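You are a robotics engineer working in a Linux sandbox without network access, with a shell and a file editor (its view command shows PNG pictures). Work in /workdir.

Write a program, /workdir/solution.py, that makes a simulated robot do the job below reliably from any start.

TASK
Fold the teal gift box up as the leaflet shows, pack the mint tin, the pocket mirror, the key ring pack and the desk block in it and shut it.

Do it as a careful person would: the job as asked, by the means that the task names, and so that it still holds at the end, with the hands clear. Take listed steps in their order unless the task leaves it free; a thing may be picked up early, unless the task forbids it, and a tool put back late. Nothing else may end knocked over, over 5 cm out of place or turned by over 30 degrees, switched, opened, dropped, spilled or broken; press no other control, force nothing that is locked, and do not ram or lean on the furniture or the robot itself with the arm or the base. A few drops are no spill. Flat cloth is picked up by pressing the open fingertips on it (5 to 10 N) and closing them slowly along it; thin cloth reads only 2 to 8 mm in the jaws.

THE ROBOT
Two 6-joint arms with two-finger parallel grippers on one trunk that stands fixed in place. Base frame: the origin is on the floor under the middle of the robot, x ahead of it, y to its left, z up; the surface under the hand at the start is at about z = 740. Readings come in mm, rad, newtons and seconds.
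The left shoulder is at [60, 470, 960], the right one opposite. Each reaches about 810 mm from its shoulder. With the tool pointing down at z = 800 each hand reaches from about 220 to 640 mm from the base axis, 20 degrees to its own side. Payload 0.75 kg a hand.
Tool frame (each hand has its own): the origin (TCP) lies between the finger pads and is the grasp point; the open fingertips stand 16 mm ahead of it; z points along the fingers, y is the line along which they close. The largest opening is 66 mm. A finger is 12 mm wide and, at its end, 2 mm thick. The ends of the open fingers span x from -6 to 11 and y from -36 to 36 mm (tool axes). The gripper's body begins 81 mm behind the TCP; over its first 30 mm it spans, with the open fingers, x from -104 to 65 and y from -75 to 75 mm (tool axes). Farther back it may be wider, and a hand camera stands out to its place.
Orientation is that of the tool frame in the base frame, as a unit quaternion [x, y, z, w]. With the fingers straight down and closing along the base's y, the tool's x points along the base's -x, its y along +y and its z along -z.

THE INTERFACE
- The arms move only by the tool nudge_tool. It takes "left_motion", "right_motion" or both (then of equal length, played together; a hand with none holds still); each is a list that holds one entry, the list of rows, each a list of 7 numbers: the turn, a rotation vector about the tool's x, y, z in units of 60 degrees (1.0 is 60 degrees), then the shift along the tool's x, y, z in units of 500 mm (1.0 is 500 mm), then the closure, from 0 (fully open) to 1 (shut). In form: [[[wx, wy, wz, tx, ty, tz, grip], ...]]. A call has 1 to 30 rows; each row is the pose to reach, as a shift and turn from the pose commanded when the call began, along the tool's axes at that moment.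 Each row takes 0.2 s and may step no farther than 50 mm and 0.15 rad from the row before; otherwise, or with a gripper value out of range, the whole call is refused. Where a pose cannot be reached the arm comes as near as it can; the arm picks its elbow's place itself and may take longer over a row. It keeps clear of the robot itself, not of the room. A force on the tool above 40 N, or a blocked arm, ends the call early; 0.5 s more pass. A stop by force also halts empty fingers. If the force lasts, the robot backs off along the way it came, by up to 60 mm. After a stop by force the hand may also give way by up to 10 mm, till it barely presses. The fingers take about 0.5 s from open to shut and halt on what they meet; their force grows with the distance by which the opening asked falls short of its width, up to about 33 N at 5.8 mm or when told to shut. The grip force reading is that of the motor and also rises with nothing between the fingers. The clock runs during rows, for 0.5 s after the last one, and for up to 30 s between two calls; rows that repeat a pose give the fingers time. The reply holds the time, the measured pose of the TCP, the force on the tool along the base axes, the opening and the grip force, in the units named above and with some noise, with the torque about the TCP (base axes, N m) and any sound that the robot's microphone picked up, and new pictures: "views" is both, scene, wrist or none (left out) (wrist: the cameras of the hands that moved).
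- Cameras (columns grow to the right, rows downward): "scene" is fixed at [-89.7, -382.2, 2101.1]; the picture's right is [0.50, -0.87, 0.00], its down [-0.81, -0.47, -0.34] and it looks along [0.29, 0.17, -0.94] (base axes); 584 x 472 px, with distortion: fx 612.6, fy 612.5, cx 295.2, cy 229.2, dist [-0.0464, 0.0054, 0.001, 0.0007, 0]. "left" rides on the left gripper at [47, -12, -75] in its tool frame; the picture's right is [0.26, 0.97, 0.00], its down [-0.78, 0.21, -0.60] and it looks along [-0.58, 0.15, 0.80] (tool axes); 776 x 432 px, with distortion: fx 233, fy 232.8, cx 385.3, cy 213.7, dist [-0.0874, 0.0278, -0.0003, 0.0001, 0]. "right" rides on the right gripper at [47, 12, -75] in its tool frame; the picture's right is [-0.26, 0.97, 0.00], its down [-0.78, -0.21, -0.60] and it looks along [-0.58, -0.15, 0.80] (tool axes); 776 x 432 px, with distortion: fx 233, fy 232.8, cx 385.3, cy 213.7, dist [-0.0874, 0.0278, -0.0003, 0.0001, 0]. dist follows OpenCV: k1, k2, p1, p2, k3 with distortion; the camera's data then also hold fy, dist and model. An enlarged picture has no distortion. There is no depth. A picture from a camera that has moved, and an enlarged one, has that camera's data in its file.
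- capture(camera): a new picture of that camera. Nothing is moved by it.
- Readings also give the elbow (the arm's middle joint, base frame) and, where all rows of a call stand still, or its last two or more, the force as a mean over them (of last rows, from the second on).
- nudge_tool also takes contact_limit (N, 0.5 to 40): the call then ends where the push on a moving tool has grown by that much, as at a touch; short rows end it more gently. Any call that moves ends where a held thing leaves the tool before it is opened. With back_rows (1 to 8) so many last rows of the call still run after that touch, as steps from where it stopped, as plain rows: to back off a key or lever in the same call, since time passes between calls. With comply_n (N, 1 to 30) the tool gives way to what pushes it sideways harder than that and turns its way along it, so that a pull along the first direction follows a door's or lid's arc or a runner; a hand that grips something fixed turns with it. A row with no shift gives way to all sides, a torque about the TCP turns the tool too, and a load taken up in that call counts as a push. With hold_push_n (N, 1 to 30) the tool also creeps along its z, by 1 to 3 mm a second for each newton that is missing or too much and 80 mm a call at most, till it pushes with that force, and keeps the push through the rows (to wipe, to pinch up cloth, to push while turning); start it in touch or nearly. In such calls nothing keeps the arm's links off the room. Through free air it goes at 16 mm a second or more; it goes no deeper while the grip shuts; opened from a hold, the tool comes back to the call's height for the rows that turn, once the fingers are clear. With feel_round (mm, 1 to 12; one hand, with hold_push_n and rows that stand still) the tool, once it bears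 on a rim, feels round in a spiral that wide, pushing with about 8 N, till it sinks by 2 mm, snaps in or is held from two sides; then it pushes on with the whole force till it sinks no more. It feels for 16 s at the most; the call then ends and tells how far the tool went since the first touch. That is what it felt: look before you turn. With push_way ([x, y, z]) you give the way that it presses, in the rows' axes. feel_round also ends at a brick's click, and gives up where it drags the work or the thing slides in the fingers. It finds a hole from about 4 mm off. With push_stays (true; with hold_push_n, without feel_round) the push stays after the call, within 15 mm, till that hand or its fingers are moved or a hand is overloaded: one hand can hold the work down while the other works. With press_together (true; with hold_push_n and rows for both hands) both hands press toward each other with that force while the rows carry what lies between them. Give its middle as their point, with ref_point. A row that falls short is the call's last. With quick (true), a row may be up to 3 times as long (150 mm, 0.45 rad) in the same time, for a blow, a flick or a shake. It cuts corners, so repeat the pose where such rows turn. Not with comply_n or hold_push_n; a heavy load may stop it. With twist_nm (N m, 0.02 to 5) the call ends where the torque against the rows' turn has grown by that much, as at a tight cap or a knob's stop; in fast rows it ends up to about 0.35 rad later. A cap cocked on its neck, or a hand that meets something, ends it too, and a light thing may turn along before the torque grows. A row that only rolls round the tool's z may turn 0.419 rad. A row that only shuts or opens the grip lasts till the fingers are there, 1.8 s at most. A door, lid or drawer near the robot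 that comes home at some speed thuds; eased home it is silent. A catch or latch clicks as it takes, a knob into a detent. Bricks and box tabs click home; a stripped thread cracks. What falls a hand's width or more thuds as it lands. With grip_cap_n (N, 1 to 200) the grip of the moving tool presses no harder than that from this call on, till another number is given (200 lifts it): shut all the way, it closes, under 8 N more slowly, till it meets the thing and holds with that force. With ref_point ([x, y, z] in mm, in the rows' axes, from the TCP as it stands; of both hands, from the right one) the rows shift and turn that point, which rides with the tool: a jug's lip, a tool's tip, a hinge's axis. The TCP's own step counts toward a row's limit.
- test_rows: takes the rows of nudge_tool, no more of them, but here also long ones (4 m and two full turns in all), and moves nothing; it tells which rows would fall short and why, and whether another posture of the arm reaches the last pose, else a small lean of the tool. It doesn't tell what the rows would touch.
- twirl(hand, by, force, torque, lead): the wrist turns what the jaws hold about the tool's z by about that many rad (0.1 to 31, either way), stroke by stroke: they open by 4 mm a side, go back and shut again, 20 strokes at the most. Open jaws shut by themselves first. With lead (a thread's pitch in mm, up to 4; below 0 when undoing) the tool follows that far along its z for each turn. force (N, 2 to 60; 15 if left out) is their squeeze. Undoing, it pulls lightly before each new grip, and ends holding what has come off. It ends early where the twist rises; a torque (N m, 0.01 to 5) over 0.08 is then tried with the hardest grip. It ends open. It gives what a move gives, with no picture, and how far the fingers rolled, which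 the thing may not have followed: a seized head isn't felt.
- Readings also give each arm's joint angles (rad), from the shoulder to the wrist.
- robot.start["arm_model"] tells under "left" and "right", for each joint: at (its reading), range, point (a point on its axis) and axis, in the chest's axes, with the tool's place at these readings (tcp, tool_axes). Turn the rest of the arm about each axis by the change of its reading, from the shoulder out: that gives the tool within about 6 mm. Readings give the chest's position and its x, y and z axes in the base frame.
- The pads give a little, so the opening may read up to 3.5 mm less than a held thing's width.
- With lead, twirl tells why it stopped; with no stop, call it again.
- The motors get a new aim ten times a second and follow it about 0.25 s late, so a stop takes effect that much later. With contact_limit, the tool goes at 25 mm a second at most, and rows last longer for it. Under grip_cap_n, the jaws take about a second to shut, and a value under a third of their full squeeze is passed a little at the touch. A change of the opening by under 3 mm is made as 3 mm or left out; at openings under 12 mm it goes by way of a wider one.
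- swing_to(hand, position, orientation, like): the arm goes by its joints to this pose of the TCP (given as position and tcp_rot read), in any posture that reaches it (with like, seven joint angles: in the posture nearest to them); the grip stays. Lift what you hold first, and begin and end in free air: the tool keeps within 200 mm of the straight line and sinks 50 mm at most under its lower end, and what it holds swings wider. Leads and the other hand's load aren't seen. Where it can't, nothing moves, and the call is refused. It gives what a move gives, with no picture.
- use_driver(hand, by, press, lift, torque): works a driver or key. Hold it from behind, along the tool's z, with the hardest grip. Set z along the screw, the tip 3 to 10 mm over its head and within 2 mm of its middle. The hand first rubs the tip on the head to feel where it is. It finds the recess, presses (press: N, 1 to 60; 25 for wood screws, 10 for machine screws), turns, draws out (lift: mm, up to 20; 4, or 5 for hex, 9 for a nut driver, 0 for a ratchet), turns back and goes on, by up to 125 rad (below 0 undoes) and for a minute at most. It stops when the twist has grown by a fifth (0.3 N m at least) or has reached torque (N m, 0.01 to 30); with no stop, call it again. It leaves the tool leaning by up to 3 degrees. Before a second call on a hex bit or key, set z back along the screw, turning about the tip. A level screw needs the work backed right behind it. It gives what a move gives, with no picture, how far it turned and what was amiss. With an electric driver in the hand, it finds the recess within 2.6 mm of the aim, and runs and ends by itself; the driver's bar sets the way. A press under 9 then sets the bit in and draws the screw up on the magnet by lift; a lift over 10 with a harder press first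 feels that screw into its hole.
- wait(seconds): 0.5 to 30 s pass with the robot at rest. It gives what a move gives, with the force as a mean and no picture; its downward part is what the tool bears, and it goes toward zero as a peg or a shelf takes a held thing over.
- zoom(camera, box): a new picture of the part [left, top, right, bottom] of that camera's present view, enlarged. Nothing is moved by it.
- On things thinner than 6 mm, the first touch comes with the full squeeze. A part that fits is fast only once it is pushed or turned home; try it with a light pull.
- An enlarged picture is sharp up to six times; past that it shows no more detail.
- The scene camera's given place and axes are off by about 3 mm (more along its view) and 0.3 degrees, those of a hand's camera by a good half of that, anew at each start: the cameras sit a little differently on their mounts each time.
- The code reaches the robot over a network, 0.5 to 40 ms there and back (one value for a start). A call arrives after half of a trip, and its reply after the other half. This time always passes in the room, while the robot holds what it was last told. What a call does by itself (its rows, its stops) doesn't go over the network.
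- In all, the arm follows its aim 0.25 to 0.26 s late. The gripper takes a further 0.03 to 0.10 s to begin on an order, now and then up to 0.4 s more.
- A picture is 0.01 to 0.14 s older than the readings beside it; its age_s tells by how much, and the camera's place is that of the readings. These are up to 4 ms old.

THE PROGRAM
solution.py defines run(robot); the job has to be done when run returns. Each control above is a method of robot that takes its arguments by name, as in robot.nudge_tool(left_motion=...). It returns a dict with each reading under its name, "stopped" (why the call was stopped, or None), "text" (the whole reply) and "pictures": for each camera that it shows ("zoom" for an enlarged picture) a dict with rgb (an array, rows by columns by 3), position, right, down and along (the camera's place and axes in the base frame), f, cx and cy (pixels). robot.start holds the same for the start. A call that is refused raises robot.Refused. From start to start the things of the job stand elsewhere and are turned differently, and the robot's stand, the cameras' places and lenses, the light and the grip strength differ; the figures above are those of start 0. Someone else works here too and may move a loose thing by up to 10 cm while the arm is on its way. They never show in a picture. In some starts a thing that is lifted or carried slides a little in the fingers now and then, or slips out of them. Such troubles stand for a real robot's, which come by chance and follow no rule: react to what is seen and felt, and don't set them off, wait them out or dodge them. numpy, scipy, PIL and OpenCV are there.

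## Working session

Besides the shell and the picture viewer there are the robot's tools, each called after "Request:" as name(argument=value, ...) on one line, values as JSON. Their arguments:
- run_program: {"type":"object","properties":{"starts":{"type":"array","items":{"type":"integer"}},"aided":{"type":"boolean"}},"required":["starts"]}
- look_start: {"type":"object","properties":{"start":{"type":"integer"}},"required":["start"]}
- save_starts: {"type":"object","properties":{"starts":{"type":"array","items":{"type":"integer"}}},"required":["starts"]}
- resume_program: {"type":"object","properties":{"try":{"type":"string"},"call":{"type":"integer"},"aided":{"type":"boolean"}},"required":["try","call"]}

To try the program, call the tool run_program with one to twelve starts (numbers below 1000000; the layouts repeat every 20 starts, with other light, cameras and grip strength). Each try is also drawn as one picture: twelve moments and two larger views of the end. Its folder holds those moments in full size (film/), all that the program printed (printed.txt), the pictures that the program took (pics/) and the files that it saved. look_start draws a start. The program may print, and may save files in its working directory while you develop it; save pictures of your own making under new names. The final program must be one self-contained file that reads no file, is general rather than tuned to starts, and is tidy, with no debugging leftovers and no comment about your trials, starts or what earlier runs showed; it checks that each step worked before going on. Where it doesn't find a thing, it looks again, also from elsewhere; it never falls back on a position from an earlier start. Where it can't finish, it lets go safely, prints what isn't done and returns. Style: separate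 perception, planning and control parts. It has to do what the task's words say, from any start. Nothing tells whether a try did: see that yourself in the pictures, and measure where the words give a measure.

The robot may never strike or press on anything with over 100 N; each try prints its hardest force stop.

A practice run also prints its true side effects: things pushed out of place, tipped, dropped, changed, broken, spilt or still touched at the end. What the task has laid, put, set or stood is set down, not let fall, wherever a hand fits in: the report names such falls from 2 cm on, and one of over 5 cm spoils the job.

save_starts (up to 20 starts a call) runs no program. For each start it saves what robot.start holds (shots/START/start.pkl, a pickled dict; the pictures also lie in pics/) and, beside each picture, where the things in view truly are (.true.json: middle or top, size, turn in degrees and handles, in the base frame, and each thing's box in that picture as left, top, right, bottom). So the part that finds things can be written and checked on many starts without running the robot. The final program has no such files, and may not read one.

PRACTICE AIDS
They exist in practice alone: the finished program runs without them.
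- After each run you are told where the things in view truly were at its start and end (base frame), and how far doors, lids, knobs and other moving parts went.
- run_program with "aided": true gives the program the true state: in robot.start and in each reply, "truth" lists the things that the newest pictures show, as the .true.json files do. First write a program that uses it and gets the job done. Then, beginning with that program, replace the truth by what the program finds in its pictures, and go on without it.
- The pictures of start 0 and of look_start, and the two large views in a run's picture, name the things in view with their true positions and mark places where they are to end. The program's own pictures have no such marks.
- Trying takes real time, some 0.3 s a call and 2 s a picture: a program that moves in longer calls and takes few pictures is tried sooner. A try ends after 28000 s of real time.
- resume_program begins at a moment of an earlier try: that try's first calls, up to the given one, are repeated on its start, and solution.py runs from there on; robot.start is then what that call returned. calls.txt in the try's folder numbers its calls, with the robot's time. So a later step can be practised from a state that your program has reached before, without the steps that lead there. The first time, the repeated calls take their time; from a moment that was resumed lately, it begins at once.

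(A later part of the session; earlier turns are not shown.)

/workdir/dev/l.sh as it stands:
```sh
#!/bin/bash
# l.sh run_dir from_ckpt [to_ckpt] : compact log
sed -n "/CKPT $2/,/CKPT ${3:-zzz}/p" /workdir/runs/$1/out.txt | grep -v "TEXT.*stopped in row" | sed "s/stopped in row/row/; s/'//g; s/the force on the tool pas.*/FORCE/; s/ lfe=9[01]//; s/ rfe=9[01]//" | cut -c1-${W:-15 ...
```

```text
truly, at the end (base frame, mm): teal gift box middle [333.0, -122.0, 741.0], turned -169.0 degrees; teal gift box back wall middle [352.0, -223.0, 767.0], turned to 87.3 degrees (shut 90.0, open 0.0); white printed t-shirt middle [436.0, 415.0, 764.0], its own corners (two of the hem, then the upper outer ends) [[429.0, 445.0, 741.0], [417.0, 423.0, 741.0], [460.0, 366.0, 741.0], [356.0, 431.0, 747.0]], the middle of its top edge [497.0, 416.0, 750.0], 23% lying open; teal gift box lid middle [334.0, -129.0, 796.0], turned to 89.8 degrees (shut 90.0, open 0.0); teal gift box right lid wing middle [245.0, -142.0, 777.0], turned to 94.9 degrees (shut 90.0, open 0.0); teal gift box right side middle [238.0, -140.0, 767.0], turned to 89.8 degrees (shut 90.0, open 0.0); order tray middle [384.0, 165.0, 744.0], turned 136.0 degrees; teal gift box left lid wing middle [423.0, -108.0, 777.0], turned to 92.7 degrees (shut 90.0, open 0.0); teal gift box left side middle [428.0, -104.0, 767.0], turned to 89.6 degrees (shut 90.0, open 0.0); teal gift box lid flap middle [316.0, -33.0, 780.0], turned to 89.2 degrees (shut 90.0, open 0.0); teal gift box wall top middle [315.0, -25.0, 792.0], turned to 84.1 degrees (shut 90.0, open 0.0); teal gift box right front ear middle [248.0, -38.0, 767.0], turned to 89.6 degrees (shut 90.0, open 0.0); teal gift box inner wall middle [315.0, -29.0, 768.0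], turned to 95.0 degrees (shut 90.0, open 0.0); teal gift box front wall middle [314.0, -22.0, 767.0], turned to 89.5 degrees (shut 90.0, open 0.0); gift box leaflet middle [696.0, -235.0, 873.0], turned -82.0 degrees
truly, parts that move: teal gift box left side turns from 90 (shut) to 0 (open) degrees: 0 at the start, 0 to 152.1 on the way, 89.6 at the end; teal gift box front wall turns from 90 (shut) to 0 (open) degrees: -0 at the start, -0.1 to 90.6 on the way, 89.5 at the end; teal gift box left front ear turns from 90 (shut) to 0 (open) degrees: -0 at the start, -49.3 to 138.2 on the way, 89.6 at the end; teal gift box wall top turns from 90 (shut) to 0 (open) degrees: -0 at the start, -0.2 to 86.1 on the way, 84.1 at the end; teal gift box inner wall turns from 90 (shut) to 0 (open) degrees: 0 at the start, 0 to 123.1 on the way, 95 at the end; teal gift box right side turns from 90 (shut) to 0 (open) degrees: 0 at the start, 0 to 156.6 on the way, 89.8 at the end; teal gift box back wall turns from 90 (shut) to 0 (open) degrees: -0 at the start, -0.7 to 90.7 on the way, 87.3 at the end; teal gift box right front ear turns from 90 (shut) to 0 (open) degrees: -0 at the start, -66.5 to 138 on the way, 89.6 at the end

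start 9: the program ran to its end; ended at 207 s after 166 calls; force stops 0; side effects: none; picture: runs/064_start9/film.png
truly, at the start (base frame, mm): teal gift box middle [290.0, -250.0, 741.0], turned -162.0 degrees; mint tin middle [298.0, 160.0, 752.0], turned -87.0 degrees; teal gift box inside top [290.0, -251.0, 743.0], turned -162.0 degrees; pocket mirror middle [402.0, 80.0, 752.0], turned -70.0 degrees; key ring pack middle [400.0, 162.0, 752.0], turned -93.0 degrees; desk block middle [298.0, 80.0, 752.0], turned -94.0 degrees; teal gift box left side middle [406.0, -213.0, 741.0], turned to 0.0 degrees (shut 90.0, open 0.0); teal gift box left front ear middle [367.0, -92.0, 741.0], turned to -0.0 degrees (shut 90.0, open 0.0); teal gift box front wall middle [251.0, -129.0, 741.0], turned to -0.0 degrees (shut 90.0, open 0.0); teal gift box left back ear middle [444.0, -334.0, 741.0], turned to 0.0 degrees (shut 90.0, open 0.0); order tray middle [350.0, 120.0, 744.0], turned -90.0 degrees; teal gift box wall top middle [243.0, -102.0, 741.0], turned to -0.0 degrees (shut 90.0, open 0.0); teal gift box back wall middle [328.0, -371.0, 741.0], turned to -0.0 degrees (shut 90.0, open 0.0); gift box leaflet middle [642.0, -272.0, 873.0], turned -97.0 degrees; teal gift box inner wall middle [235.0, -75.0, 741.0], turned to 0.0 degrees (shut 90.0, open 0.0); teal gift box right side middle [174.0, -286.0, 741.0], turned to 0.0 degrees (shut 90.0, open 0.0)
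truly, at the end (base frame, mm): teal gift box middle [289.0, -250.0, 742.0], turned -163.0 degrees; mint tin middle [298.0, 160.0, 752.0], turned -87.0 degrees; teal gift box inside top [289.0, -252.0, 743.0], turned -163.0 degrees; pocket mirror middle [402.0, 80.0, 752.0], turned -70.0 degrees; key ring pack middle [400.0, 162.0, 752.0], turned -93.0 degrees; desk block middle [298.0, 80.0, 752.0], turned -94.0 degrees; teal gift box inner wall middle [234.0, -76.0, 742.0], turned to -0.0 degrees (shut 90.0, open 0.0); teal gift box wall top middle [243.0, -102.0, 742.0], turned to -0.0 degrees (shut 90.0, open 0.0); teal gift box front wall middle [251.0, -129.0, 742.0], turned to 0.0 degrees (shut 90.0, open 0.0); teal gift box left back ear middle [442.0, -335.0, 742.0], turned to 0.0 degrees (shut 90.0, open 0.0); teal gift box back wall middle [326.0, -371.0, 742.0], turned to -0.0 degrees (shut 90.0, open 0.0); teal gift box left lid wing middle [470.0, -457.0, 742.0], turned to 0.0 degrees (shut 90.0, open 0.0); teal gift box lid middle [363.0, -487.0, 741.0], turned to 0.0 degrees (shut 90.0, open 0.0); teal gift box right front ear middle [135.0, -165.0, 742.0], turned to 0.0 degrees (shut 90.0, open 0.0); teal gift box left front ear middle [367.0, -93.0, 742.0], turned to 0.0 degrees (shut 90.0, open 0.0); teal gift box left side middle [405.0, -214.0, 742.0], turned to 0.0 degrees (shut 90.0, open 0.0)
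truly, parts that move: teal gift box left side turns from 90 (shut) to 0 (open) degrees: 0 at the start, 0 to 0 on the way, 0 at the end; teal gift box left front ear turns from 90 (shut) to 0 (open) degrees: -0 at the start, -0 to -0 on the way, 0 at the end; teal gift box front wall turns from 90 (shut) to 0 (open) degrees: -0 at the start, -0 to -0 on the way, 0 at the end; teal gift box left back ear turns from 90 (shut) to 0 (open) degrees: 0 at the start, 0 to 0 on the way, 0 at the end; teal gift box wall top turns from 90 (shut) to 0 (open) degrees: -0 at the start, -0 to -0 on the way, -0 at the end; teal gift box back wall turns from 90 (shut) to 0 (open) degrees: -0 at the start, -0 to -0 on the way, -0 at the end; teal gift box inner wall turns from 90 (shut) to 0 (open) degrees: 0 at the start, 0 to 0 on the way, -0 at the end; teal gift box right side turns from 90 (shut) to 0 (open) degrees: 0 at the start, 0 to 0 on the way, -0 at the end

start 10: the program ran to its end; ended at 1416 s after 681 calls; force stops 1, the hardest at 40 N; side effects: none; picture: runs/064_start10/film.png
truly, at the start (base frame, mm): teal gift box middle [406.0, -191.0, 741.0], turned 162.0 degrees; mint tin middle [429.0, 176.0, 752.0], turned -10.0 degrees; teal gift box inside top [405.0, -192.0, 743.0], turned 162.0 degrees; pocket mirror middle [531.0, 258.0, 752.0], turned 7.0 degrees; key ring pack middle [451.0, 276.0, 752.0], turned -16.0 degrees; desk block middle [507.0, 157.0, 752.0], turned -17.0 degrees; teal gift box right side middle [290.0, -153.0, 741.0], turned to 0.0 degrees (shut 90.0, open 0.0); teal gift box right front ear middle [329.0, -32.0, 741.0], turned to -0.0 degrees (shut 90.0, open 0.0); teal gift box front wall middle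 [445.0, -70.0, 741.0], turned to -0.0 degrees (shut 90.0, open 0.0); teal gift box wall top middle [454.0, -43.0, 741.0], turned to -0.0 degrees (shut 90.0, open 0.0); order tray middle [480.0, 217.0, 744.0], turned -13.0 degrees; teal gift box inner wall middle [462.0, -17.0, 741.0], turned to 0.0 degrees (shut 90.0, open 0.0); teal gift box right back ear middle [251.0, -273.0, 741.0], turned to 0.0 degrees (shut 90.0, open 0.0); teal gift box back wall middle [366.0, -311.0, 741.0], turned to -0.0 degrees (shut 90.0, open 0.0); white printed t-shirt middle [536.0, 465.0, 764.0], its own corners (two of the hem, then the upper outer ends) [[529.0, 495.0, 741.0], [517.0, 473.0, 741.0], [560.0, 416.0, 741.0], [456.0, 481.0, 747.0]], the middle of its top edge [597.0, 466.0, 750.0], 23% lying open; teal gift box left side middle [521.0, -228.0, 741.0], turned to 0.0 degrees (shut 90.0, open 0.0)
truly, at the end (base frame, mm): teal gift box middle [328.0, -123.0, 741.0], turned -169.0 degrees; teal gift box inside top [328.0, -125.0, 743.0], turned -169.0 degrees; teal gift box back wall middle [347.0, -224.0, 767.0], turned to 88.5 degrees (shut 90.0, open 0.0); teal gift box lid middle [329.0, -130.0, 788.0], turned to 93.5 degrees (shut 90.0, open 0.0); teal gift box right lid wing middle [240.0, -144.0, 768.0], turned to 93.6 degrees (shut 90.0, open 0.0); teal gift box right side middle [233.0, -141.0, 767.0], turned to 89.8 degrees (shut 90.0, open 0.0); order tray middle [483.0, 216.0, 744.0], turned -14.0 degrees; teal gift box left lid wing middle [418.0, -110.0, 768.0], turned to 93.9 degrees (shut 90.0, open 0.0); teal gift box left side middle [423.0, -105.0, 767.0], turned to 89.8 degrees (shut 90.0, open 0.0); white printed t-shirt middle [536.0, 465.0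, 764.0], its own corners (two of the hem, then the upper outer ends) [[529.0, 495.0, 741.0], [517.0, 473.0, 741.0], [560.0, 416.0, 741.0], [456.0, 481.0, 747.0]], the middle of its top edge [597.0, 466.0, 750.0], 23% lying open; teal gift box wall top middle [310.0, -27.0, 791.0], turned to 92.5 degrees (shut 90.0, open 0.0); teal gift box right front ear middle [244.0, -39.0, 767.0], turned to 89.6 degrees (shut 90.0, open 0.0); teal gift box lid flap middle [311.0, -34.0, 764.0], turned to 86.4 degrees (shut 90.0, open 0.0); teal gift box inner wall middle [310.0, -30.0, 767.0], turned to 86.7 degrees (shut 90.0, open 0.0); teal gift box front wall middle [309.0, -23.0, 767.0], turned to 89.4 degrees (shut 90.0, open 0.0)
truly, parts that move: teal gift box right side turns from 90 (shut) to 0 (open) degrees: 0 at the start, 0 to 151.8 on the way, 89.8 at the end; teal gift box right front ear turns from 90 (shut) to 0 (open) degrees: -0 at the start, -48.5 to 139.6 on the way, 89.6 at the end; teal gift box front wall turns from 90 (shut) to 0 (open) degrees: -0 at the start, -0.1 to 91.1 on the way, 89.4 at the end; teal gift box wall top turns from 90 (shut) to 0 (open) degrees: -0 at the start, -0.2 to 95 on the way, 92.5 at the end; teal gift box inner wall turns from 90 (shut) to 0 (open) degrees: 0 at the start, 0 to 124.5 on the way, 86.7 at the end; teal gift box right back ear turns from 90 (shut) to 0 (open) degrees: 0 at the start, -48.4 to 172 on the way, 96.6 at the end; teal gift box back wall turns from 90 (shut) to 0 (open) degrees: -0 at the start, -0.9 to 90.8 on the way, 88.5 at the end; teal gift box left side turns from 90 (shut) to 0 (open) degrees: 0 at the start, 0 to 147.5 on the way, 89.8 at the end

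start 13: the program ran to its end; ended at 1691 s after 844 calls; force stops 3, the hardest at 50 N; side effects: none; picture: runs/064_start13/film.png
truly, at the start (base frame, mm): teal gift box middle [417.0, -102.0, 741.0], turned 159.0 degrees; mint tin middle [398.0, 260.0, 752.0], turned -87.0 degrees; teal gift box inside top [416.0, -104.0, 743.0], turned 159.0 degrees; pocket mirror middle [502.0, 180.0, 752.0], turned -70.0 degrees; key ring pack middle [500.0, 262.0, 752.0], turned -93.0 degrees; desk block middle [398.0, 180.0, 752.0], turned -94.0 degrees; order tray middle [450.0, 220.0, 744.0], turned -90.0 degrees; teal gift box right front ear middle [349.0, 60.0, 741.0], turned to -0.0 degrees (shut 90.0, open 0.0); teal gift box inner wall middle [482.0, 69.0, 741.0], turned to 0.0 degrees (shut 90.0, open 0.0); teal gift box right side middle [303.0, -59.0, 741.0], turned to 0.0 degrees (shut 90.0, open 0.0); teal gift box wall top middle [472.0, 43.0, 741.0], turned to -0.0 degrees (shut 90.0, open 0.0); teal gift box right back ear middle [259.0, -177.0, 741.0], turned to 0.0 degrees (shut 90.0, open 0.0); teal gift box back wall middle [372.0, -221.0, 741.0], turned to -0.0 degrees (shut 90.0, open 0.0); teal gift box front wall middle [462.0, 16.0, 741.0], turned to -0.0 degrees (shut 90.0, open 0.0); teal gift box left side middle [531.0, -145.0, 741.0], turned to 0.0 degrees (shut 90.0, open 0.0); teal gift box left back ear middle [486.0, -263.0, 741.0], turned to 0.0 degrees (shut 90.0, open 0.0)
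truly, at the end (base frame, mm): teal gift box middle [323.0, -118.0, 741.0], turned -169.0 degrees; teal gift box right back ear middle [274.0, -225.0, 767.0], turned to 93.6 degrees (shut 90.0, open 0.0); teal gift box back wall middle [342.0, -218.0, 767.0], turned to 88.0 degrees (shut 90.0, open 0.0); teal gift box lid middle [325.0, -124.0, 790.0], turned to 92.9 degrees (shut 90.0, open 0.0); teal gift box right lid wing middle [235.0, -138.0, 770.0], turned to 93.5 degrees (shut 90.0, open 0.0); teal gift box right side middle [229.0, -135.0, 767.0], turned to 89.7 degrees (shut 90.0, open 0.0); order tray middle [450.0, 220.0, 744.0], turned -90.0 degrees; teal gift box left lid wing middle [413.0, -104.0, 770.0], turned to 94.3 degrees (shut 90.0, open 0.0); teal gift box left side middle [418.0, -100.0, 767.0], turned to 89.7 degrees (shut 90.0, open 0.0); teal gift box wall top middle [305.0, -21.0, 792.0], turned to 88.1 degrees (shut 90.0, open 0.0); teal gift box lid flap middle [307.0, -29.0, 768.0], turned to 87.0 degrees (shut 90.0, open 0.0); teal gift box right front ear middle [239.0, -33.0, 767.0], turned to 89.6 degrees (shut 90.0, open 0.0); teal gift box inner wall middle [306.0, -24.0, 767.0], turned to 91.1 degrees (shut 90.0, open 0.0); white printed t-shirt middle [536.0, 515.0, 764.0], its own corners (two of the hem, then the upper outer ends) [[529.0, 545.0, 741.0], [517.0, 523.0, 741.0], [560.0, 466.0, 741.0], [456.0, 531.0, 747.0]], the middle of its top edge [597.0, 516.0, 750.0], 23% lying open; teal gift box front wall middle [305.0, -17.0, 767.0], turned to 89.4 degrees (shut 90.0, open 0.0)
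truly, parts that move: teal gift box right front ear turns from 90 (shut) to 0 (open) degrees: -0 at the start, -29.1 to 139.1 on the way, 89.6 at the end; teal gift box inner wall turns from 90 (shut) to 0 (open) degrees: 0 at the start, 0 to 120.2 on the way, 91.1 at the end; teal gift box right side turns from 90 (shut) to 0 (open) degrees: 0 at the start, 0 to 147.1 on the way, 89.7 at the end; teal gift box wall top turns from 90 (shut) to 0 (open) degrees: -0 at the start, -0.1 to 90.2 on the way, 88.1 at the end; teal gift box right back ear turns from 90 (shut) to 0 (open) degrees: 0 at the start, -29 to 171.1 on the way, 93.6 at the end; teal gift box back wall turns from 90 (shut) to 0 (open) degrees: -0 at the start, -1.2 to 90.8 on the way, 88 at the end; teal gift box front wall turns from 90 (shut) to 0 (open) degrees: -0 at the start, -0.1 to 92.2 on the way, 89.4 at the end; teal gift box left side turns from 90 (shut) to 0 (open) degrees: 0 at the start, 0 to 148.5 on the way, 89.7 at the end

start 17: the program ran to its end; ended at 1326 s after 648 calls; force stops 1, the hardest at 40 N; side effects: none; picture: runs/064_start17/film.png
truly, at the start (base frame, mm): teal gift box middle [373.0, -258.0, 741.0], turned -179.0 degrees; mint tin middle [383.0, 142.0, 752.0], turned -105.0 degrees; teal gift box inside top [373.0, -260.0, 743.0], turned -179.0 degrees; pocket mirror middle [457.0, 33.0, 752.0], turned -88.0 degrees; key ring pack middle [481.0, 112.0, 752.0], turned -111.0 degrees; desk block middle [358.0, 65.0, 752.0], turned -112.0 degrees; teal gift box right side middle [251.0, -261.0, 741.0], turned to 0.0 degrees (shut 90.0, open 0.0); order tray middle [420.0, 87.0, 744.0], turned -108.0 degrees; teal gift box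 front wall middle [370.0, -132.0, 741.0], turned to -0.0 degrees (shut 90.0, open 0.0); teal gift box back wall middle [376.0, -385.0, 741.0], turned to -0.0 degrees (shut 90.0, open 0.0); teal gift box inner wall middle [368.0, -75.0, 741.0], turned to 0.0 degrees (shut 90.0, open 0.0); teal gift box right front ear middle [248.0, -134.0, 741.0], turned to -0.0 degrees (shut 90.0, open 0.0); teal gift box wall top middle [369.0, -103.0, 741.0], turned to -0.0 degrees (shut 90.0, open 0.0); teal gift box left side middle [495.0, -255.0, 741.0], turned to 0.0 degrees (shut 90.0, open 0.0); teal gift box right back ear middle [255.0, -388.0, 741.0], turned to 0.0 degrees (shut 90.0, open 0.0); teal gift box left front ear middle [491.0, -128.0, 741.0], turned to -0.0 degrees (shut 90.0, open 0.0)
truly, at the end (base frame, mm): teal gift box middle [329.0, -121.0, 741.0], turned -169.0 degrees; teal gift box back wall middle [348.0, -222.0, 767.0], turned to 88.1 degrees (shut 90.0, open 0.0); teal gift box lid middle [331.0, -128.0, 791.0], turned to 92.2 degrees (shut 90.0, open 0.0); teal gift box right lid wing middle [241.0, -141.0, 771.0], turned to 93.9 degrees (shut 90.0, open 0.0); white printed t-shirt middle [486.0, 365.0, 764.0], its own corners (two of the hem, then the upper outer ends) [[479.0, 395.0, 741.0], [467.0, 373.0, 741.0], [510.0, 316.0, 741.0], [406.0, 381.0, 747.0]], the middle of its top edge [547.0, 366.0, 750.0], 23% lying open; teal gift box right side middle [234.0, -139.0, 767.0], turned to 89.7 degrees (shut 90.0, open 0.0); teal gift box left lid wing middle [419.0, -108.0, 771.0], turned to 94.0 degrees (shut 90.0, open 0.0); teal gift box left side middle [424.0, -103.0, 767.0], turned to 89.7 degrees (shut 90.0, open 0.0); teal gift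 box wall top middle [311.0, -25.0, 792.0], turned to 87.4 degrees (shut 90.0, open 0.0); order tray middle [421.0, 90.0, 744.0], turned -107.0 degrees; teal gift box lid flap middle [313.0, -32.0, 770.0], turned to 87.6 degrees (shut 90.0, open 0.0); teal gift box right front ear middle [245.0, -37.0, 767.0], turned to 89.6 degrees (shut 90.0, open 0.0); teal gift box inner wall middle [312.0, -28.0, 767.0], turned to 91.8 degrees (shut 90.0, open 0.0); teal gift box front wall middle [310.0, -21.0, 767.0], turned to 89.4 degrees (shut 90.0, open 0.0); gift box leaflet middle [708.0, -277.0, 873.0], turned -81.0 degrees
truly, parts that move: teal gift box right side turns from 90 (shut) to 0 (open) degrees: 0 at the start, 0 to 154.2 on the way, 89.7 at the end; teal gift box front wall turns from 90 (shut) to 0 (open) degrees: -0 at the start, -0.3 to 90.6 on the way, 89.4 at the end; teal gift box back wall turns from 90 (shut) to 0 (open) degrees: -0 at the start, -0.8 to 90.8 on the way, 88.1 at the end; teal gift box inner wall turns from 90 (shut) to 0 (open) degrees: 0 at the start, 0 to 127.7 on the way, 91.8 at the end; teal gift box right front ear turns from 90 (shut) to 0 (open) degrees: -0 at the start, -57.6 to 145.3 on the way, 89.6 at the end; teal gift box wall top turns from 90 (shut) to 0 (open) degrees: -0 at the start, -0.2 to 90.2 on the way, 87.4 at the end; teal gift box left side turns from 90 (shut) to 0 (open) degrees: 0 at the start, 0 to 150.7 on the way, 89.7 at the end; teal gift box right back ear turns from 90 (shut) to 0 (open) degrees: 0 at the start, -57.7 to 169.2 on the way, 94.5 at the end
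```

```bash
cd /workdir; for s in 0 1 3 4 6 7 9 10 13 17; do echo "== $s: $(grep -c STOP runs/064_start$s/out.txt) stops; $(grep CKPT runs/064_start$s/out.txt | awk '{printf "%s@%s ", substr($2,1,9), $4}') $(grep -A3 FAILED runs/064_start$s/out.txt | head -3| cut -c1-200)"; done; echo; head -30 runs/064_start9/out.txt | cut -c1-220
```

```text
== 0: 0 stops; find_blan@40 fold_far_@99 fold_near@174 fold_ears@262  FAILED the inner wall does not come up
end wall 2153
== 1: 1 stops; find_blan@40 fold_far_@112  FAILED the right side does not come up
end wall 1505
== 3: 17 stops; find_blan@40 fold_far_@110 fold_near@181 fold_ears@269 raise_fro@339 lock_fron@380  FAILED the lid flap does not come up
end wall 3294
== 4: 0 stops; find_blan@40 fold_far_@118 fold_near@200 fold_ears@288 raise_fro@345 lock_fron@389 crease_li@563 raise_bac@622 pack@687 shut@727  
== 6: 4 stops; find_blan@40 fold_far_@102 fold_near@216 fold_ears@310 raise_fro@378 lock_fron@422 crease_li@588 raise_bac@647 pack@712 shut@753  
== 7: 0 stops; find_blan@40 fold_far_@99 fold_near@153 fold_ears@234 raise_fro@301 lock_fron@342 crease_li@514 raise_bac@573 pack@638 shut@678  
== 9: 14 stops; find_blan@40  FAILED the left side does not come up
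end wall 466
== 10: 1 stops; find_blan@40 fold_far_@121 fold_near@166 fold_ears@247 raise_fro@323 lock_fron@368 crease_li@517 raise_bac@576 pack@641 shut@681  
== 13: 4 stops; find_blan@40 fold_far_@116 fold_near@180 fold_ears@267 raise_fro@351 lock_fron@463 crease_li@653 raise_bac@712 pack@802 shut@842  
== 17: 1 stops; find_blan@40 fold_far_@93 fold_near@153 fold_ears@241 raise_fro@298 lock_fron@342 crease_li@482 raise_bac@541 pack@606 shut@648  

cal n=12 l[0.4 0.1 -0.2 -1.1 -0.4 -2.1][-0.9 2.1 2.0] r[1.6 0.5 -0.5 -4.2 0.5 -0.6][1.0 1.1 2.0] scene[3.8 -3.8 0.0] res[2.5 2.1 1.7]
CKPT find_blank call 40 t 50 wall 134 cpu 13
  TEXT 43 ["left hand out of reach, approached as far as the arm can: row 5 (row 5: the arm would meet the robot's body; short by 9.0 mm and 0"]
  STOP c43 ['fold_flap', 'bring_to', 'drag'] out of reach
  TEXT 52 ["left hand out of reach, approached as far as the arm can: row 5 (row 5: the arm would meet the robot's body; short by 8.0 mm and 0"]
  STOP c52 ['fold_flap', 'bring_to', 'drag'] out of reach
  TEXT 61 ["left hand out of reach, approached as far as the arm can: row 5 (row 5: the arm would meet the robot's body; short by 8.0 mm and 0"]
  STOP c61 ['fold_flap', 'bring_to', 'drag'] out of reach
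  TEXT 70 ["left hand out of reach, approached as far as the arm can: row 5 (row 5: the arm would meet the robot's body; short by 9.0 mm and 0"]
  STOP c70 ['fold_flap', 'bring_to', 'drag'] out of reach
  TEXT 79 ["left hand out of reach, approached as far as the arm can: row 5 (row 5: the arm would meet the robot's body; short by 8.0 mm and 0"]
  STOP c79 ['fold_flap', 'bring_to', 'drag'] out of reach
  TEXT 88 ["left hand out of reach, approached as far as the arm can: row 5 (row 5: the arm would meet the robot's body; short by 8.0 mm and 0"]
  STOP c88 ['fold_flap', 'bring_to', 'drag'] out of reach
  TEXT 97 ["left hand out of reach, approached as far as the arm can: row 5 (row 5: the arm would meet the robot's body; short by 8.0 mm and 0"]
  STOP c97 ['fold_flap', 'bring_to', 'drag'] out of reach
  TEXT 106 ["left hand out of reach, approached as far as the arm can: row 5 (row 5: the arm would meet the robot's body; short by 8.0 mm and 0"]
  STOP c106 ['fold_flap', 'bring_to', 'drag'] out of reach
  TEXT 115 ["left hand out of reach, approached as far as the arm can: row 5 (row 5: the arm would meet the robot's body; short by 8.0 mm and 0"]
  STOP c115 ['fold_flap', 'bring_to', 'drag'] out of reach
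  TEXT 124 ["left hand out of reach, approached as far as the arm can: row 5 (row 5: the arm would meet the robot's body; short by 7.0 mm and 0"]
  STOP c124 ['fold_flap', 'bring_to', 'drag'] out of reach
  TEXT 133 ["left hand out of reach, approached as far as the arm can: row 5 (row 5: the arm would meet the robot's body; short by 8.0 mm and 0"]
  STOP c133 ['fold_flap', 'bring_to', 'drag'] out of reach
  TEXT 142 ["left hand out of reach, approached as far as the arm can: row 5 (row 5: the arm would meet the robot's body; short by 8.0 mm and 0"]
  STOP c142 ['fold_flap', 'bring_to', 'drag'] out of reach
  TEXT 151 ["left hand out of reach, approached as far as the arm can: row 5 (row 5: the arm would meet the robot's body; short by 8.0 mm and 0"]
  STOP c151 ['fold_flap', 'bring_to', 'drag'] out of reach
  TEXT 160 ["left hand out of reach, approached as far as the arm can: row 5 (row 5: the arm would meet the robot's body; short by 8.0 mm and 0"]
  STOP c160 ['fold_flap', 'bring_to', 'drag'] out of reach
```

```bash
cd /workdir && cat src/10_geometry.py src/20_box.py | grep -v '^$' ; sed -n 1,330p src/40_planning.py | grep -v '^$'
```

```text
"""Fold the teal gift box, pack the four items in it and shut it.
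Lengths are in mm, forces in N, angles in degrees (joint angles in rad).
Parts: geometry, the box model, perception, planning, control and the job.
"""
import contextlib
import copy
import itertools
import math
import re
from collections import namedtuple
import cv2
import numpy as np
from scipy.optimize import least_squares
from scipy.spatial.transform import Rotation
# ============================================================================
# Geometry
# ============================================================================
TABLE = 740.0
X, Y, UP = np.eye(3)
inv = np.linalg.inv
norm = np.linalg.norm
def sin(degrees):
    return math.sin(math.radians(degrees))
def cos(degrees):
    return math.cos(math.radians(degrees))
def wrap(degrees):
    return (degrees + 180) % 360 - 180
def unit(vector):
    return np.asarray(vector, float) / norm(vector)
def heading(vector):
    return math.degrees(math.atan2(vector[1], vector[0]))
def from_rotvec(vector):
    return cv2.Rodrigues(np.asarray(vector, float))[0]
def to_rotvec(rotation):
    return Rotation.from_matrix(rotation).as_rotvec()
def turn(axis, degrees):
    return from_rotvec(unit(axis) * math.radians(degrees))
def pose(position, rotation):
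    result = np.eye(4)
    result[:3, :3], result[:3, 3] = rotation, position
    return result
def table_pose(x, y, yaw):
    return pose([x, y, TABLE], turn(UP, yaw))
def about(point, rotation):
    """The motion that applies a rotation about a point."""
    return pose(point - rotation @ point, rotation)
def twist(vector):
    return pose(vector[:3], from_rotvec(vector[3:]))
def shifted(frame, offset):
    return pose(frame[:3, 3] + offset, frame[:3, :3])
def apply(frame, points):
    return np.asarray(points, float) @ frame[:3, :3].T + frame[:3, 3]
def blend(start, end, share):
    swing = to_rotvec(start[:3, :3].T @ end[:3, :3])
    return pose(start[:3, 3] + (end[:3, 3] - start[:3, 3]) * share,
                start[:3, :3] @ from_rotvec(swing * share))
def gap(start, end):
    """Distance (mm) and turn (rad) between two poses."""
    return (norm(end[:3, 3] - start[:3, 3]),
            norm(to_rotvec(start[:3, :3].T @ end[:3, :3])))
# ============================================================================
# The box model
#
# Box frame: the origin is on the table under the middle of the base, +y runs
# toward the lid and +x toward the right side. Outlines are those of the flat
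# blank, counter-clockwise from the crease; a fold angle is 0 when flat.
# ============================================================================
CARD = 3.0
Panel = namedtuple('Panel', 'parent crease outward width outline')
def make_panel(parent, outline):
    """A panel whose crease runs from the outline's last point to its first."""
    outline = np.array([[x, y, 0.0] for x, y in outline])
    crease = (outline[0] + outline[-1]) / 2 + UP * CARD / 2
    outward = unit(np.cross(UP, outline[0] - outline[-1]))
    width = ((outline - crease) @ outward).max()
    return Panel(parent, crease, outward, width, outline)
def make_panels():
    def mirrored(outline):
        return [(-x, y) for x, y in outline[::-1]]
    def symmetric(half):
        return half + mirrored(half)
    panels = {'base': make_panel(None, symmetric([(96.5, -101.5), (96.5, 101.5)]))}
    for name, parent, half in (
            ('front wall', 'base', [(-97.8, -101.5), (-97.8, -151.6)]),
            ('wall top', 'front wall', [(-93.8, -151.6), (-93.8, -158)]),
            ('inner wall', 'wall top', [(-93.8, -158), (-90.7, -205.6)]),
            ('back wall', 'base', [(97.8, 101.5), (97.8, 153.2)]),
            ('lid', 'back wall', [(91.6, 153.2), (91.6, 346)]),
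            ('lid flap', 'lid', [(87, 346), (75.6, 388)])):
        panels[name] = make_panel(parent, symmetric(half))
    for name, parent, outline in (
            ('side', 'base', [(96.5, -98), (146.2, -98), (146.2, 98), (96.5, 98)]),
            ('front ear', 'side', [(99.2, -98), (99.2, -157.2), (134, -157.2),
                                   (144, -136.8), (144, -98)]),
            ('back ear', 'side', [(144, 98), (144, 136.8), (134, 156.4),
                                  (99.2, 156.4), (99.2, 98)]),
            ('lid wing', 'lid', [(91.6, 159), (105, 165), (118, 178), (134, 204.8),
                                 (134, 322.8), (91.6, 339)])):
        for hand, points in (('right ', outline), ('left ', mirrored(outline))):
            panels[hand + name] = make_panel(
                hand + parent if parent == 'side' else parent, points)
    return panels
PANELS = make_panels()
TAB = [(36, -205.5), (37.5, -208.5), (69, -208.5), (70.4, -205.5)]
SLOT = [(34.8, -96.8), (71.6, -96.8), (71.6, -92), (34.8, -92)]
class Box:
    """Where the box stands and how far each crease is folded."""
    def __init__(self, frame, angles=None):
        self.frame = frame
        self.angles = dict(angles or {name: 0.0 for name in PANELS if name != 'base'})
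    @property
    def lid_angle(self):
        """The lid's angle to the table, which is 180 when it is shut."""
        return self.angles['back wall'] + self.angles['lid']
    def point(self, x, y, z=CARD):
        return apply(self.frame, [x, y, z])
    def direction(self, vector):
        return self.frame[:3, :3] @ vector
    def panel_frames(self, **folds):
        """For each panel, the motion that takes it from the flat blank to the world."""
        angles = {**self.angles, **folds}
        frames = {'base': self.frame}
        for name, panel in PANELS.items():
            if panel.parent:
                fold = turn(np.cross(panel.outward, UP), angles[name])
                frames[name] = frames[panel.parent] @ about(panel.crease, fold)
        return frames
    def crease(self, name):
        """Middle of a crease and the way that its panel points when unfolded."""
        panel = PANELS[name]
        parent = self.panel_frames()[panel.parent]
        return apply(parent, panel.crease), parent[:3, :3] @ panel.outward
    def hinges(self):
        """Name, middle and axis of each crease."""
        frames = self.panel_frames()
        return [(name, apply(frames[name], panel.crease),
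                 frames[name][:3, :3] @ np.cross(panel.outward, UP))
                for name, panel in PANELS.items() if panel.parent]
def springback(angle):
    """The angle at which a crease stays after it was held at the given one."""
    return max(0.0, 0.635 * (angle - 10))
def overfold(angle):
    """The angle at which a crease has to be held so as to stay at the given one."""
    return angle / 0.635 + 10
# ============================================================================
# Planning
#
# A plan is a list of steps. Each gives the tool's true pose, the opening to
# ask for, and the force and torque that the tool is to put on the work.
# ============================================================================
MAX_OPENING = 66.0
FINGERTIP = 16.0
TRAVEL_HEIGHT = 130.0
SHOULDERS = {'left': np.array([60.0, 470.0, 960.0]), 'right': np.array([60.0, -470.0, 960.0])}
Step = namedtuple('Step', 'tool opening wrench rows', defaults=(None, np.zeros(6), 1))
def tool_axes(closing, toward=X, lean=0.0):
    """Fingers down and closing along one direction, then the hand leant toward another."""
    closing = unit([closing[0], closing[1], 0])
    upright = np.stack([np.cross(UP, closing), closing, -UP], 1)
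    return turn(np.cross(UP, toward), lean) @ upright
def fingertip(point, rotation, opening=None, push=(0, 0, 0), aside=0.0, rows=1):
    """The step that puts a fingertip, so far aside of the tool's axis, at a point."""
    lever = rotation @ [0, aside, FINGERTIP]
    wrench = np.r_[push, np.cross(lever, push) / 1000]
    return Step(pose(point - lever, rotation), opening, wrench, rows)
def reaching_axes(side, *points):
    """The natural orientation for pressing at these points, leant as the reach needs."""
    spans = [(point - SHOULDERS[side]) * [1, 1, 0] for point in points]
    span = max(spans, key=norm)
    lean = math.degrees(math.asin(np.clip((norm(span) - 565) / 216, 0, 0.65)))
    return tool_axes(np.cross(UP, span), -span, lean)
def parking_pose(side):
    sign = 1 if side == 'left' else -1
    return pose([300, sign * 330, TABLE + 240], tool_axes(turn(UP, -sign * 30) @ Y))
class Slide:
    """Steps that press a spot of the box and slide it from one pose to another."""
    PRESS = 9.0
    def __init__(self, side, start, goal, spot):
        self.path = [apply(blend(start, goal, share), [*spot, CARD]) for share in (0, 0.3, 0.6, 1)]
        self.rotation = reaching_axes(side, *self.path)
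        self.down = -self.PRESS * UP
        self.pull = self.down + 0.4 * self.PRESS * unit(self.path[-1] - self.path[0] + 1e-6)
        self.end = self.path[-1]
    def above(self):
        return fingertip(self.path[0] + 75 * UP, self.rotation, 0)
    def touch(self):
        return [fingertip(self.path[0] + 4 * UP, self.rotation),
                fingertip(self.path[0], self.rotation, push=self.down, rows=3)]
    def draw(self):
        return [fingertip(point, self.rotation, push=self.pull) for point in self.path + [self.end]]
    def make_up(self, moved):
        """Aim past the end by as much as the hand has trailed."""
        self.end = self.end + (self.path[-1] - self.path[0] - moved) * [1, 1, 0]
    def finish(self):
        return [fingertip(self.end, self.rotation, push=self.pull, rows=3),
                fingertip(self.end + 8 * UP, self.rotation, rows=2),
                fingertip(self.end + 75 * UP, self.rotation)]
class FlapStroke:
    """Steps that fold a flap up from the table with one hand.
    The inner fingertip pins the card just inside the crease and the outer
    finger takes the flap's edge. The hand then rolls about the inner tip.
    """
    LEVEL, INSET, PRESS = -2.5, 5.0, 33.0
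    def __init__(self, box, names, along, sign):
        crease, self.outward = box.crease(names[0])
        self.origin = crease + CARD / 2 * UP + along * np.cross(UP, self.outward)
        self.sign = sign
        self.angle = sum(box.angles[name] for name in names)
        last = PANELS[names[-1]]
        edge = apply(box.panel_frames()[names[-1]], last.crease + last.width * last.outward)
        self.reach = max((edge - crease) @ self.outward, 0.0)
        self.span = self.reach + self.INSET - 1
        self.deep = last.width
        self.wide = min(self.span + 9, MAX_OPENING)
        self.press = self.PRESS
    def step(self, inset, roll, width, opening=None, height=0.0, press=0.0, rows=1):
        rotation = tool_axes(self.sign * self.outward, -self.outward, roll)
        point = self.origin - (inset + 1) * self.outward + height * UP
        push = -press * (UP + 0.06 * self.outward)
        return fingertip(point, rotation, opening, push, -self.sign * (width / 2 + 1), rows)
    def above(self, height, rows=1):
        return self.step(self.INSET, self.LEVEL, self.wide, self.wide, height, rows=rows)
    def touch(self):
        return [self.step(self.INSET, self.LEVEL, self.wide, press=press, rows=2) for press in (8, 15)]
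    def take_edge(self):
        return [self.step(self.INSET, self.LEVEL, self.wide, press=self.PRESS, rows=3),
                self.step(self.INSET, self.LEVEL, self.span, max(self.span - 14, 0), press=self.PRESS),
                self.step(self.INSET, self.LEVEL, self.span, press=self.PRESS, rows=4)]
    def lift(self, start, end, per_row):
        return [self.step(self.INSET, roll, self.span, press=self.press)
                for roll in np.linspace(start, end, math.ceil((end - start) / per_row) + 1)[1:]]
    def let_down(self, roll):
        """Roll back until the crease no longer pushes, then let go."""
        held = self.angle + roll + 5
        slack = max(roll - held + springback(held), 3)
        return [self.step(self.INSET, slack, self.span, press=12, rows=5),
                self.step(self.INSET, slack, self.span, height=4, rows=2),
                self.step(self.INSET + 3, slack, self.wide, self.wide, height=6, rows=2),
                self.step(self.INSET + 3, 0, self.wide, height=75, rows=4)]
    def pinch(self, press):
        return [self.step(self.INSET, self.LEVEL, self.wide, press=press),
                self.step(2, 0, CARD, 0, press=press, rows=6),
                self.step(2, 0, CARD, 0, press=press, rows=3)]
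    def roll_over(self, roll):
        """With the flap pinched, roll clear of the table, so that the card follows freely."""
        return [self.step(2, 0, CARD, height=1.5, rows=4)] + [
            self.step(2, part, CARD, height=1.5)
            for part in np.linspace(0, roll, math.ceil(roll / 3) + 1)[1:]]
    def roll_back(self, start, end):
        steps = [self.step(2, roll, CARD, height=1.5)
                 for roll in np.linspace(start, end, math.ceil((start - end) / 3.5) + 1)[1:]]
        return steps + [self.step(2, end, CARD, height=4, rows=2),
                        self.step(14, end, 30, 30, height=6, rows=3),
                        self.step(14, 0, 30, height=70, rows=4)]
    def astride(self, height, press=0.0, rows=1):
        return self.step(self.deep, 2, MAX_OPENING, MAX_OPENING, height, press, rows)
    def leaning(self, angle, press, rows):
        """With the inner tip far inside the crease, the outer finger holds the flap at an angle."""
        roll = float(np.clip(angle - 84, 2, 44))
        radius = self.deep if angle - roll < 90 else (self.deep * sin(roll) + 1) / sin(angle - roll)
        width = min(self.deep * cos(roll) + radius * cos(angle - roll) + 0.5, MAX_OPENING)
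        return self.step(self.deep, roll, width, width, press=press, rows=rows)
    def fold_over(self, angle):
        return ([self.astride(0, 30, rows=2)]
                + [self.leaning(part, 30, 2 if part < 125 else 4)
                   for part in np.linspace(self.angle, angle, 11)])
    def come_back(self, angle):
        steps = [self.leaning(part, np.interp(part, [95, angle], [12, 24]), 2)
                 for part in np.linspace(angle, 85, 8)]
        return ([step._replace(opening=min(step.opening + 8, MAX_OPENING)) for step in steps]
                + [self.astride(0, 10, rows=2), self.astride(5, rows=2), self.astride(75)])
class Carry:
    """Steps that take a standing wall by its faces and slide the box to a pose."""
    def __init__(self, box, name, goal, sign):
        crease, outward = box.crease(name)
        rotation = tool_axes(sign * outward, outward, 90 - box.angles[name])
        self.grasp = fingertip(crease - 20 * rotation[:, 2], rotation).tool
        self.path = [blend(box.frame, goal, share) @ inv(box.frame) @ self.grasp
                     for share in (0.25, 0.5, 0.75, 1)]
    @staticmethod
    def over(tool):
        return shifted(tool, -55 * tool[:3, 2])
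    def take(self):
        return [Step(self.grasp), Step(self.grasp, 0, rows=3), Step(self.grasp, rows=2)]
    def draw(self):
        return [Step(tool) for tool in self.path] + [Step(self.path[-1], rows=2)]
    def leave(self):
        return [Step(self.path[-1], 34, rows=3), Step(self.over(self.path[-1]))]
class EarStroke:
    """Steps that swing an ear inward with one hand.
    The inner fingertip pins the box where the ear is to end, and the outer
    finger closes toward it along an arc about the ear's crease. The hand leans
    more and more away from the side wall on the way.
    """
    PRESS = 24.0
    def __init__(self, box, name, sign):
        self.hinge, self.along = box.crease(name)
        self.inward = -box.crease(PANELS[name].parent)[1]
        self.sign = sign
        angle = box.angles[name]
        self.start = angle - (27 if angle < 66 else 22)
        self.end, *self.leans = (104, 0, 0) if angle < 35 else (139, 0, 18) if angle < 66 else (150, 12, 30)
        self.radius = min(31.5 / sin((self.end + 4 - self.start) / 2), 42)
        self.pin = self.on_arc(self.end + 4, self.radius + 3)
    def on_arc(self, angle, radius):
        point = self.hinge + radius * (cos(angle) * self.along + sin(angle) * self.inward)
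        return np.array([point[0], point[1], TABLE + CARD])
    def step(self, angle, height=0.0, press=0.0, rows=1):
        share = (angle - self.start) / (self.end - self.start)
        outer = self.on_arc(angle, self.radius + 6 * share - 3)
        outward, width = unit(outer - self.pin), min(norm(outer - self.pin), MAX_OPENING)
        away = unit(((outer + self.pin) / 2 - self.hinge) * [1, 1, 0])
        lean = np.interp(share, [0, 0.8], self.leans)
        rotation = turn(np.cross(UP, away), lean) @ tool_axes(self.sign * outward, -outward, 3)
        return fingertip(self.pin + (height + 6 * sin(lean)) * UP, rotation, width, -press * UP,
                         -self.sign * (width / 2 + 1), rows)
    def sweep(self, start, end, press):
        count = math.ceil(abs(end - start) / 10)
        return [self.step(angle, 0, press) for angle in np.linspace(start, end, count + 1)[1:]]
    def swing_in(self):
        return ([self.step(self.start, 5), self.step(self.start, 0, self.PRESS, rows=3)]
                + self.sweep(self.start, self.end - 7, self.PRESS))
    def swing_back(self):
        free = max(springback(self.end) - 20, self.start)
        return (self.sweep(self.end - 7, free, self.PRESS)
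                + [self.step(free, 5, rows=2), self.step(free, 70)])
class EarPush:
    """Steps that push an ear far in with the closed fingers, while the other hand holds the box."""
    RADIUS, HEIGHT, END = 44.0, 24.0, 155.0
    def __init__(self, box, name, sign):
        self.hinge, self.along = box.crease(name)
        self.inward = -box.crease(PANELS[name].parent)[1]
        behind = unit((self.along + self.inward) * [1, 1, 0])
        self.rotation = tool_axes(sign * behind, behind, 21)
        self.start = box.angles[name] - 30
    def step(self, angle, height=0.0, force=0.0, rows=1):
        point = self.hinge + self.RADIUS * (cos(angle) * self.along + sin(angle) * self.inward)
        point[2] = TABLE + self.HEIGHT + height
        push = force * (cos(angle) * self.inward - sin(angle) * self.along)
        return fingertip(point, self.rotation, 0, push, rows=rows)
    def push(self):
        return [self.step(self.start, rows=3)] + [
            self.step(angle, force=np.interp(angle, [80, self.END], [0, 3]), rows=2)
            for angle in np.linspace(self.start, self.END, 7)[1:]]
    def leave(self):
        return [self.step(angle, rows=2) for angle in (130, 105, 80)] + [self.step(75, 70)]
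class Press:
    """Steps that press down on a point with the closed fingers."""
    def __init__(self, point, rotation, force):
        self.point, self.rotation, self.force = point, rotation, force
    def above(self, height=85, rows=1):
        return fingertip(self.point + height * UP, self.rotation, 0, rows=rows)
    def press(self, brace=np.zeros(3), rows=1):
        return fingertip(self.point, self.rotation, push=brace - self.force * UP, rows=rows)
    def touch(self):
        return [self.above(4), fingertip(self.point, self.rotation, push=-13 * UP, rows=4)]
    def leave(self):
        return [self.above(4, rows=4), self.above()]
def hold_from_behind(box):
    back = box.direction(Y)
    return Press(box.point(30, 45, CARD + 2.5), tool_axes(np.cross(back, UP), back, 25), 24)
def hold_from_front(box):
    point = box.point(15, -35, CARD + 2)
    toward = (SHOULDERS['left'] - point) * [1, 1, 0]
    return Press(point, tool_axes(box.direction(-Y), toward, 23), 24)
def press_ridge(box, aside, force, rows=3, height=0.0):
    """The closed fingers press on top of the doubled front wall, a little against their lean."""
    toward = box.direction(unit([-0.55, 1, 0]))
    return fingertip(box.point(-83, aside - 98.5, 55 - force / 12 + height),
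                     tool_axes(box.direction([1, 0.5, 0]), toward, 21), 0,
                     -force * (UP + 0.1 * toward), rows=rows)
class FrontWall:
    """Steps that raise the front wall and roll the inner wall over the ears.
    The outer finger holds the front wall and the inner fingertip guides the
    inner wall. Their places are given as (out from the crease, up from the table).
    """
    LEAN, GRIP = 38.0, 38.0
    def __init__(self, box, along=0.0):
        crease, self.outward = box.crease('front wall')
        self.origin = crease - CARD / 2 * UP + along * box.direction(X)
        self.rest = box.angles['front wall']
    def step(self, outer, lean, width, push=(0, 0), opening=None, rows=1):
        rotation = tool_axes(self.outward, self.outward, lean)
        point = self.origin + outer[0] * self.outward + outer[1] * UP
        return fingertip(point, rotation, width if opening is None else opening,
                         push[0] * self.outward + push[1] * UP, width / 2, rows)
    def under(self, angle, rows=1):
        """The outer fingertip under the wall at this angle, with the push that it takes."""
        force = 0.13 * max(angle - max(self.rest, springback(angle)), 0)
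        return self.step((self.GRIP * cos(angle) + 1.5, self.GRIP * sin(angle) + 1), self.LEAN,
                         MAX_OPENING, (-force * sin(angle), force * cos(angle)), rows=rows)
    def entry(self, distance):
        """The outer fingertip just outside the wall, drawn back along the tool."""
        start = (66, 1) if self.rest < 20 else (52 * cos(self.rest - 15), 52 * sin(self.rest - 15))
        return self.step((start[0] + distance * sin(self.LEAN), start[1] + distance * cos(self.LEAN)),
                         self.LEAN, MAX_OPENING)
```

```bash
cd /workdir && W=170 dev/l.sh 064_start0 fold_ears | head -40; grep -n "" runs/064_start0/trace.txt | awk -F: '{print $2}' | awk '{c=substr($1,2)+0; if (c>262 && c<300) print}' | cut -c1-130
```

```text
CKPT fold_ears call 262 t 534 wall 1409 cpu 40
t539 c265 r [373 -215 179] e[9.6 6.2 0.9] z-1.2 [67, 457] lfe=85(80!)
t551 c271 r [338 -236 180] e[9.7 5.9 1.2] z-0.9 [132, 411] 
t579 c284 r [338 -240 180] e[8.9 5.8 0.7] z-1.2 [126, 412] wt=-2(1!) iw=3(-0!)
t593 c293 r [338 -243 180] e[9.4 5.9 1.0] z-0.9 [129, 406] wt=-3(0!) iw=4(-0!)
t610 c303 r [337 -245 180] e[9.2 5.8 0.9] z-1.2 [124, 414] wt=-3(0!) iw=3(-0!)
t624 c312 r [337 -245 180] e[9.0 5.7 0.8] z-1.3 [140, 402] wt=-4(1!) iw=4(-1!)
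t638 c321 r [336 -246 180] e[8.6 5.9 0.9] z-1.1 [128, 409] wt=-2(0!) iw=3(-0!)
t655 c331 r [336 -250 180] e[8.4 6.0 1.0] z-1.1 [126, 406] wt=-3(0!) iw=4(-0!)
t669 c340 r [335 -253 180] e[8.8 5.9 1.1] z-1.3 [121, 406] wt=-3(0!) iw=4(-0!)
t687 c350 r [335 -258 180] e[9.2 6.0 1.0] z-1.6 [130, 406] wt=-3(0!) iw=4(-0!)
t707 c360 r [336 -261 180] e[10.0 4.7 0.7] z-1.0 [64, 438] iw=4(-0!)
t719 c366 r [337 -236 180] e[8.8 5.7 1.1] z-1.1 [128, 411] wt=-3(0!) iw=4(-0!)
t736 c376 r [337 -237 180] e[9.0 5.7 1.1] z-1.3 [135, 419] wt=-3(1!) iw=4(-0!)
t752 c386 r [337 -238 180] e[8.8 6.1 1.2] z-1.4 [127, 408] wt=-3(1!) iw=4(-0!)
t769 c396 r [337 -239 180] e[9.3 6.1 1.2] z-1.4 [136, 401] wt=-3(0!) iw=4(-0!)
t786 c406 r [336 -241 180] e[9.1 6.1 1.3] z-1.3 [133, 403] wt=-4(0!) iw=5(-0!)
FAILED the inner wall does not come up
end wall 2153
c263 carry/travel r e[-1.5 -0.3 2.5] F[-4 -3 1] w43.2 s0
c266 bring_to/carry r e[-1.0 -1.3 -0.3] F[0 1 4] w2.0 s20
c267 bring_to/carry r e[0.3 -0.1 1.4] F[5 2 -2] w2.0 s20
c268 bring_to/carry r e[-1.9 0.1 1.7] F[-0 0 -2] w34.0 s0
c269 fold_flap/travel r e[-1.1 0.2 1.9] F[-3 -5 1] w66.0 s0
c272 pry/approach_flap r e[-1.3 -1.8 0.7] F[-1 -1 1] w66.0 s0
c273 approach_flap/trim r e[-0.1 0.1 0.6] F[-3 -5 1] w66.0 s0
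c274 approach_flap/touch r e[-0.4 -0.6 0.4] F[2 1 19] w66.0 s0
c275 fold_flap/pry r e[-0.2 -0.3 1.0] F[2 6 30] w59.2 s9
c276 fold_flap/pry r e[-0.5 -0.5 0.6] F[4 6 26] w58.8 s15
c278 fold_flap/pry r e[-0.8 -0.6 0.4] F[4 6 27] w58.0 s16
c280 fold_flap/pry r e[-1.0 -1.6 -5.2] F[1 3 15] w42.2 s0
c281 fold_flap/pry r e[0.1 0.6 0.3] F[-3 -5 2] w65.6 s0
c282 fold_flap/travel r e[0.3 -0.0 0.4] F[-3 -5 1] w65.6 s0
c285 pry/approach_flap r e[-0.4 -0.7 -1.6] F[0 -0 1] w65.6 s0
c286 approach_flap/trim r e[1.3 2.0 1.2] F[0 -0 -2] w65.6 s0
c287 approach_flap/touch r e[1.2 0.3 0.5] F[-1 -1 17] w65.6 s0
c288 fold_flap/pry r e[1.3 0.1 0.6] F[3 6 29] w58.2 s8
c289 fold_flap/pry r e[-0.2 -2.5 -2.4] F[4 5 21] w42.2 s0
c290 fold_flap/pry r e[-0.7 3.0 1.7] F[-0 0 -2] w65.8 s0
c291 fold_flap/travel r e[-0.1 0.8 1.5] F[-3 -4 1] w65.8 s0
c294 pry/approach_flap r e[0.6 2.8 0.1] F[0 1 1] w65.8 s0
c295 approach_flap/trim r e[0.4 0.7 -1.6] F[3 5 -2] w65.8 s0
c296 approach_flap/touch r e[0.1 -1.1 0.6] F[-0 1 20] w66.0 s1
c297 fold_flap/pry r e[0.2 -0.9 0.8] F[4 6 30] w59.8 s8
c298 fold_flap/pry r e[-0.3 -1.3 0.6] F[4 6 25] w58.4 s14
c299 fold_flap/pry r e[-0.8 -3.8 -5.2] F[0 2 15] w42.2 s0
```

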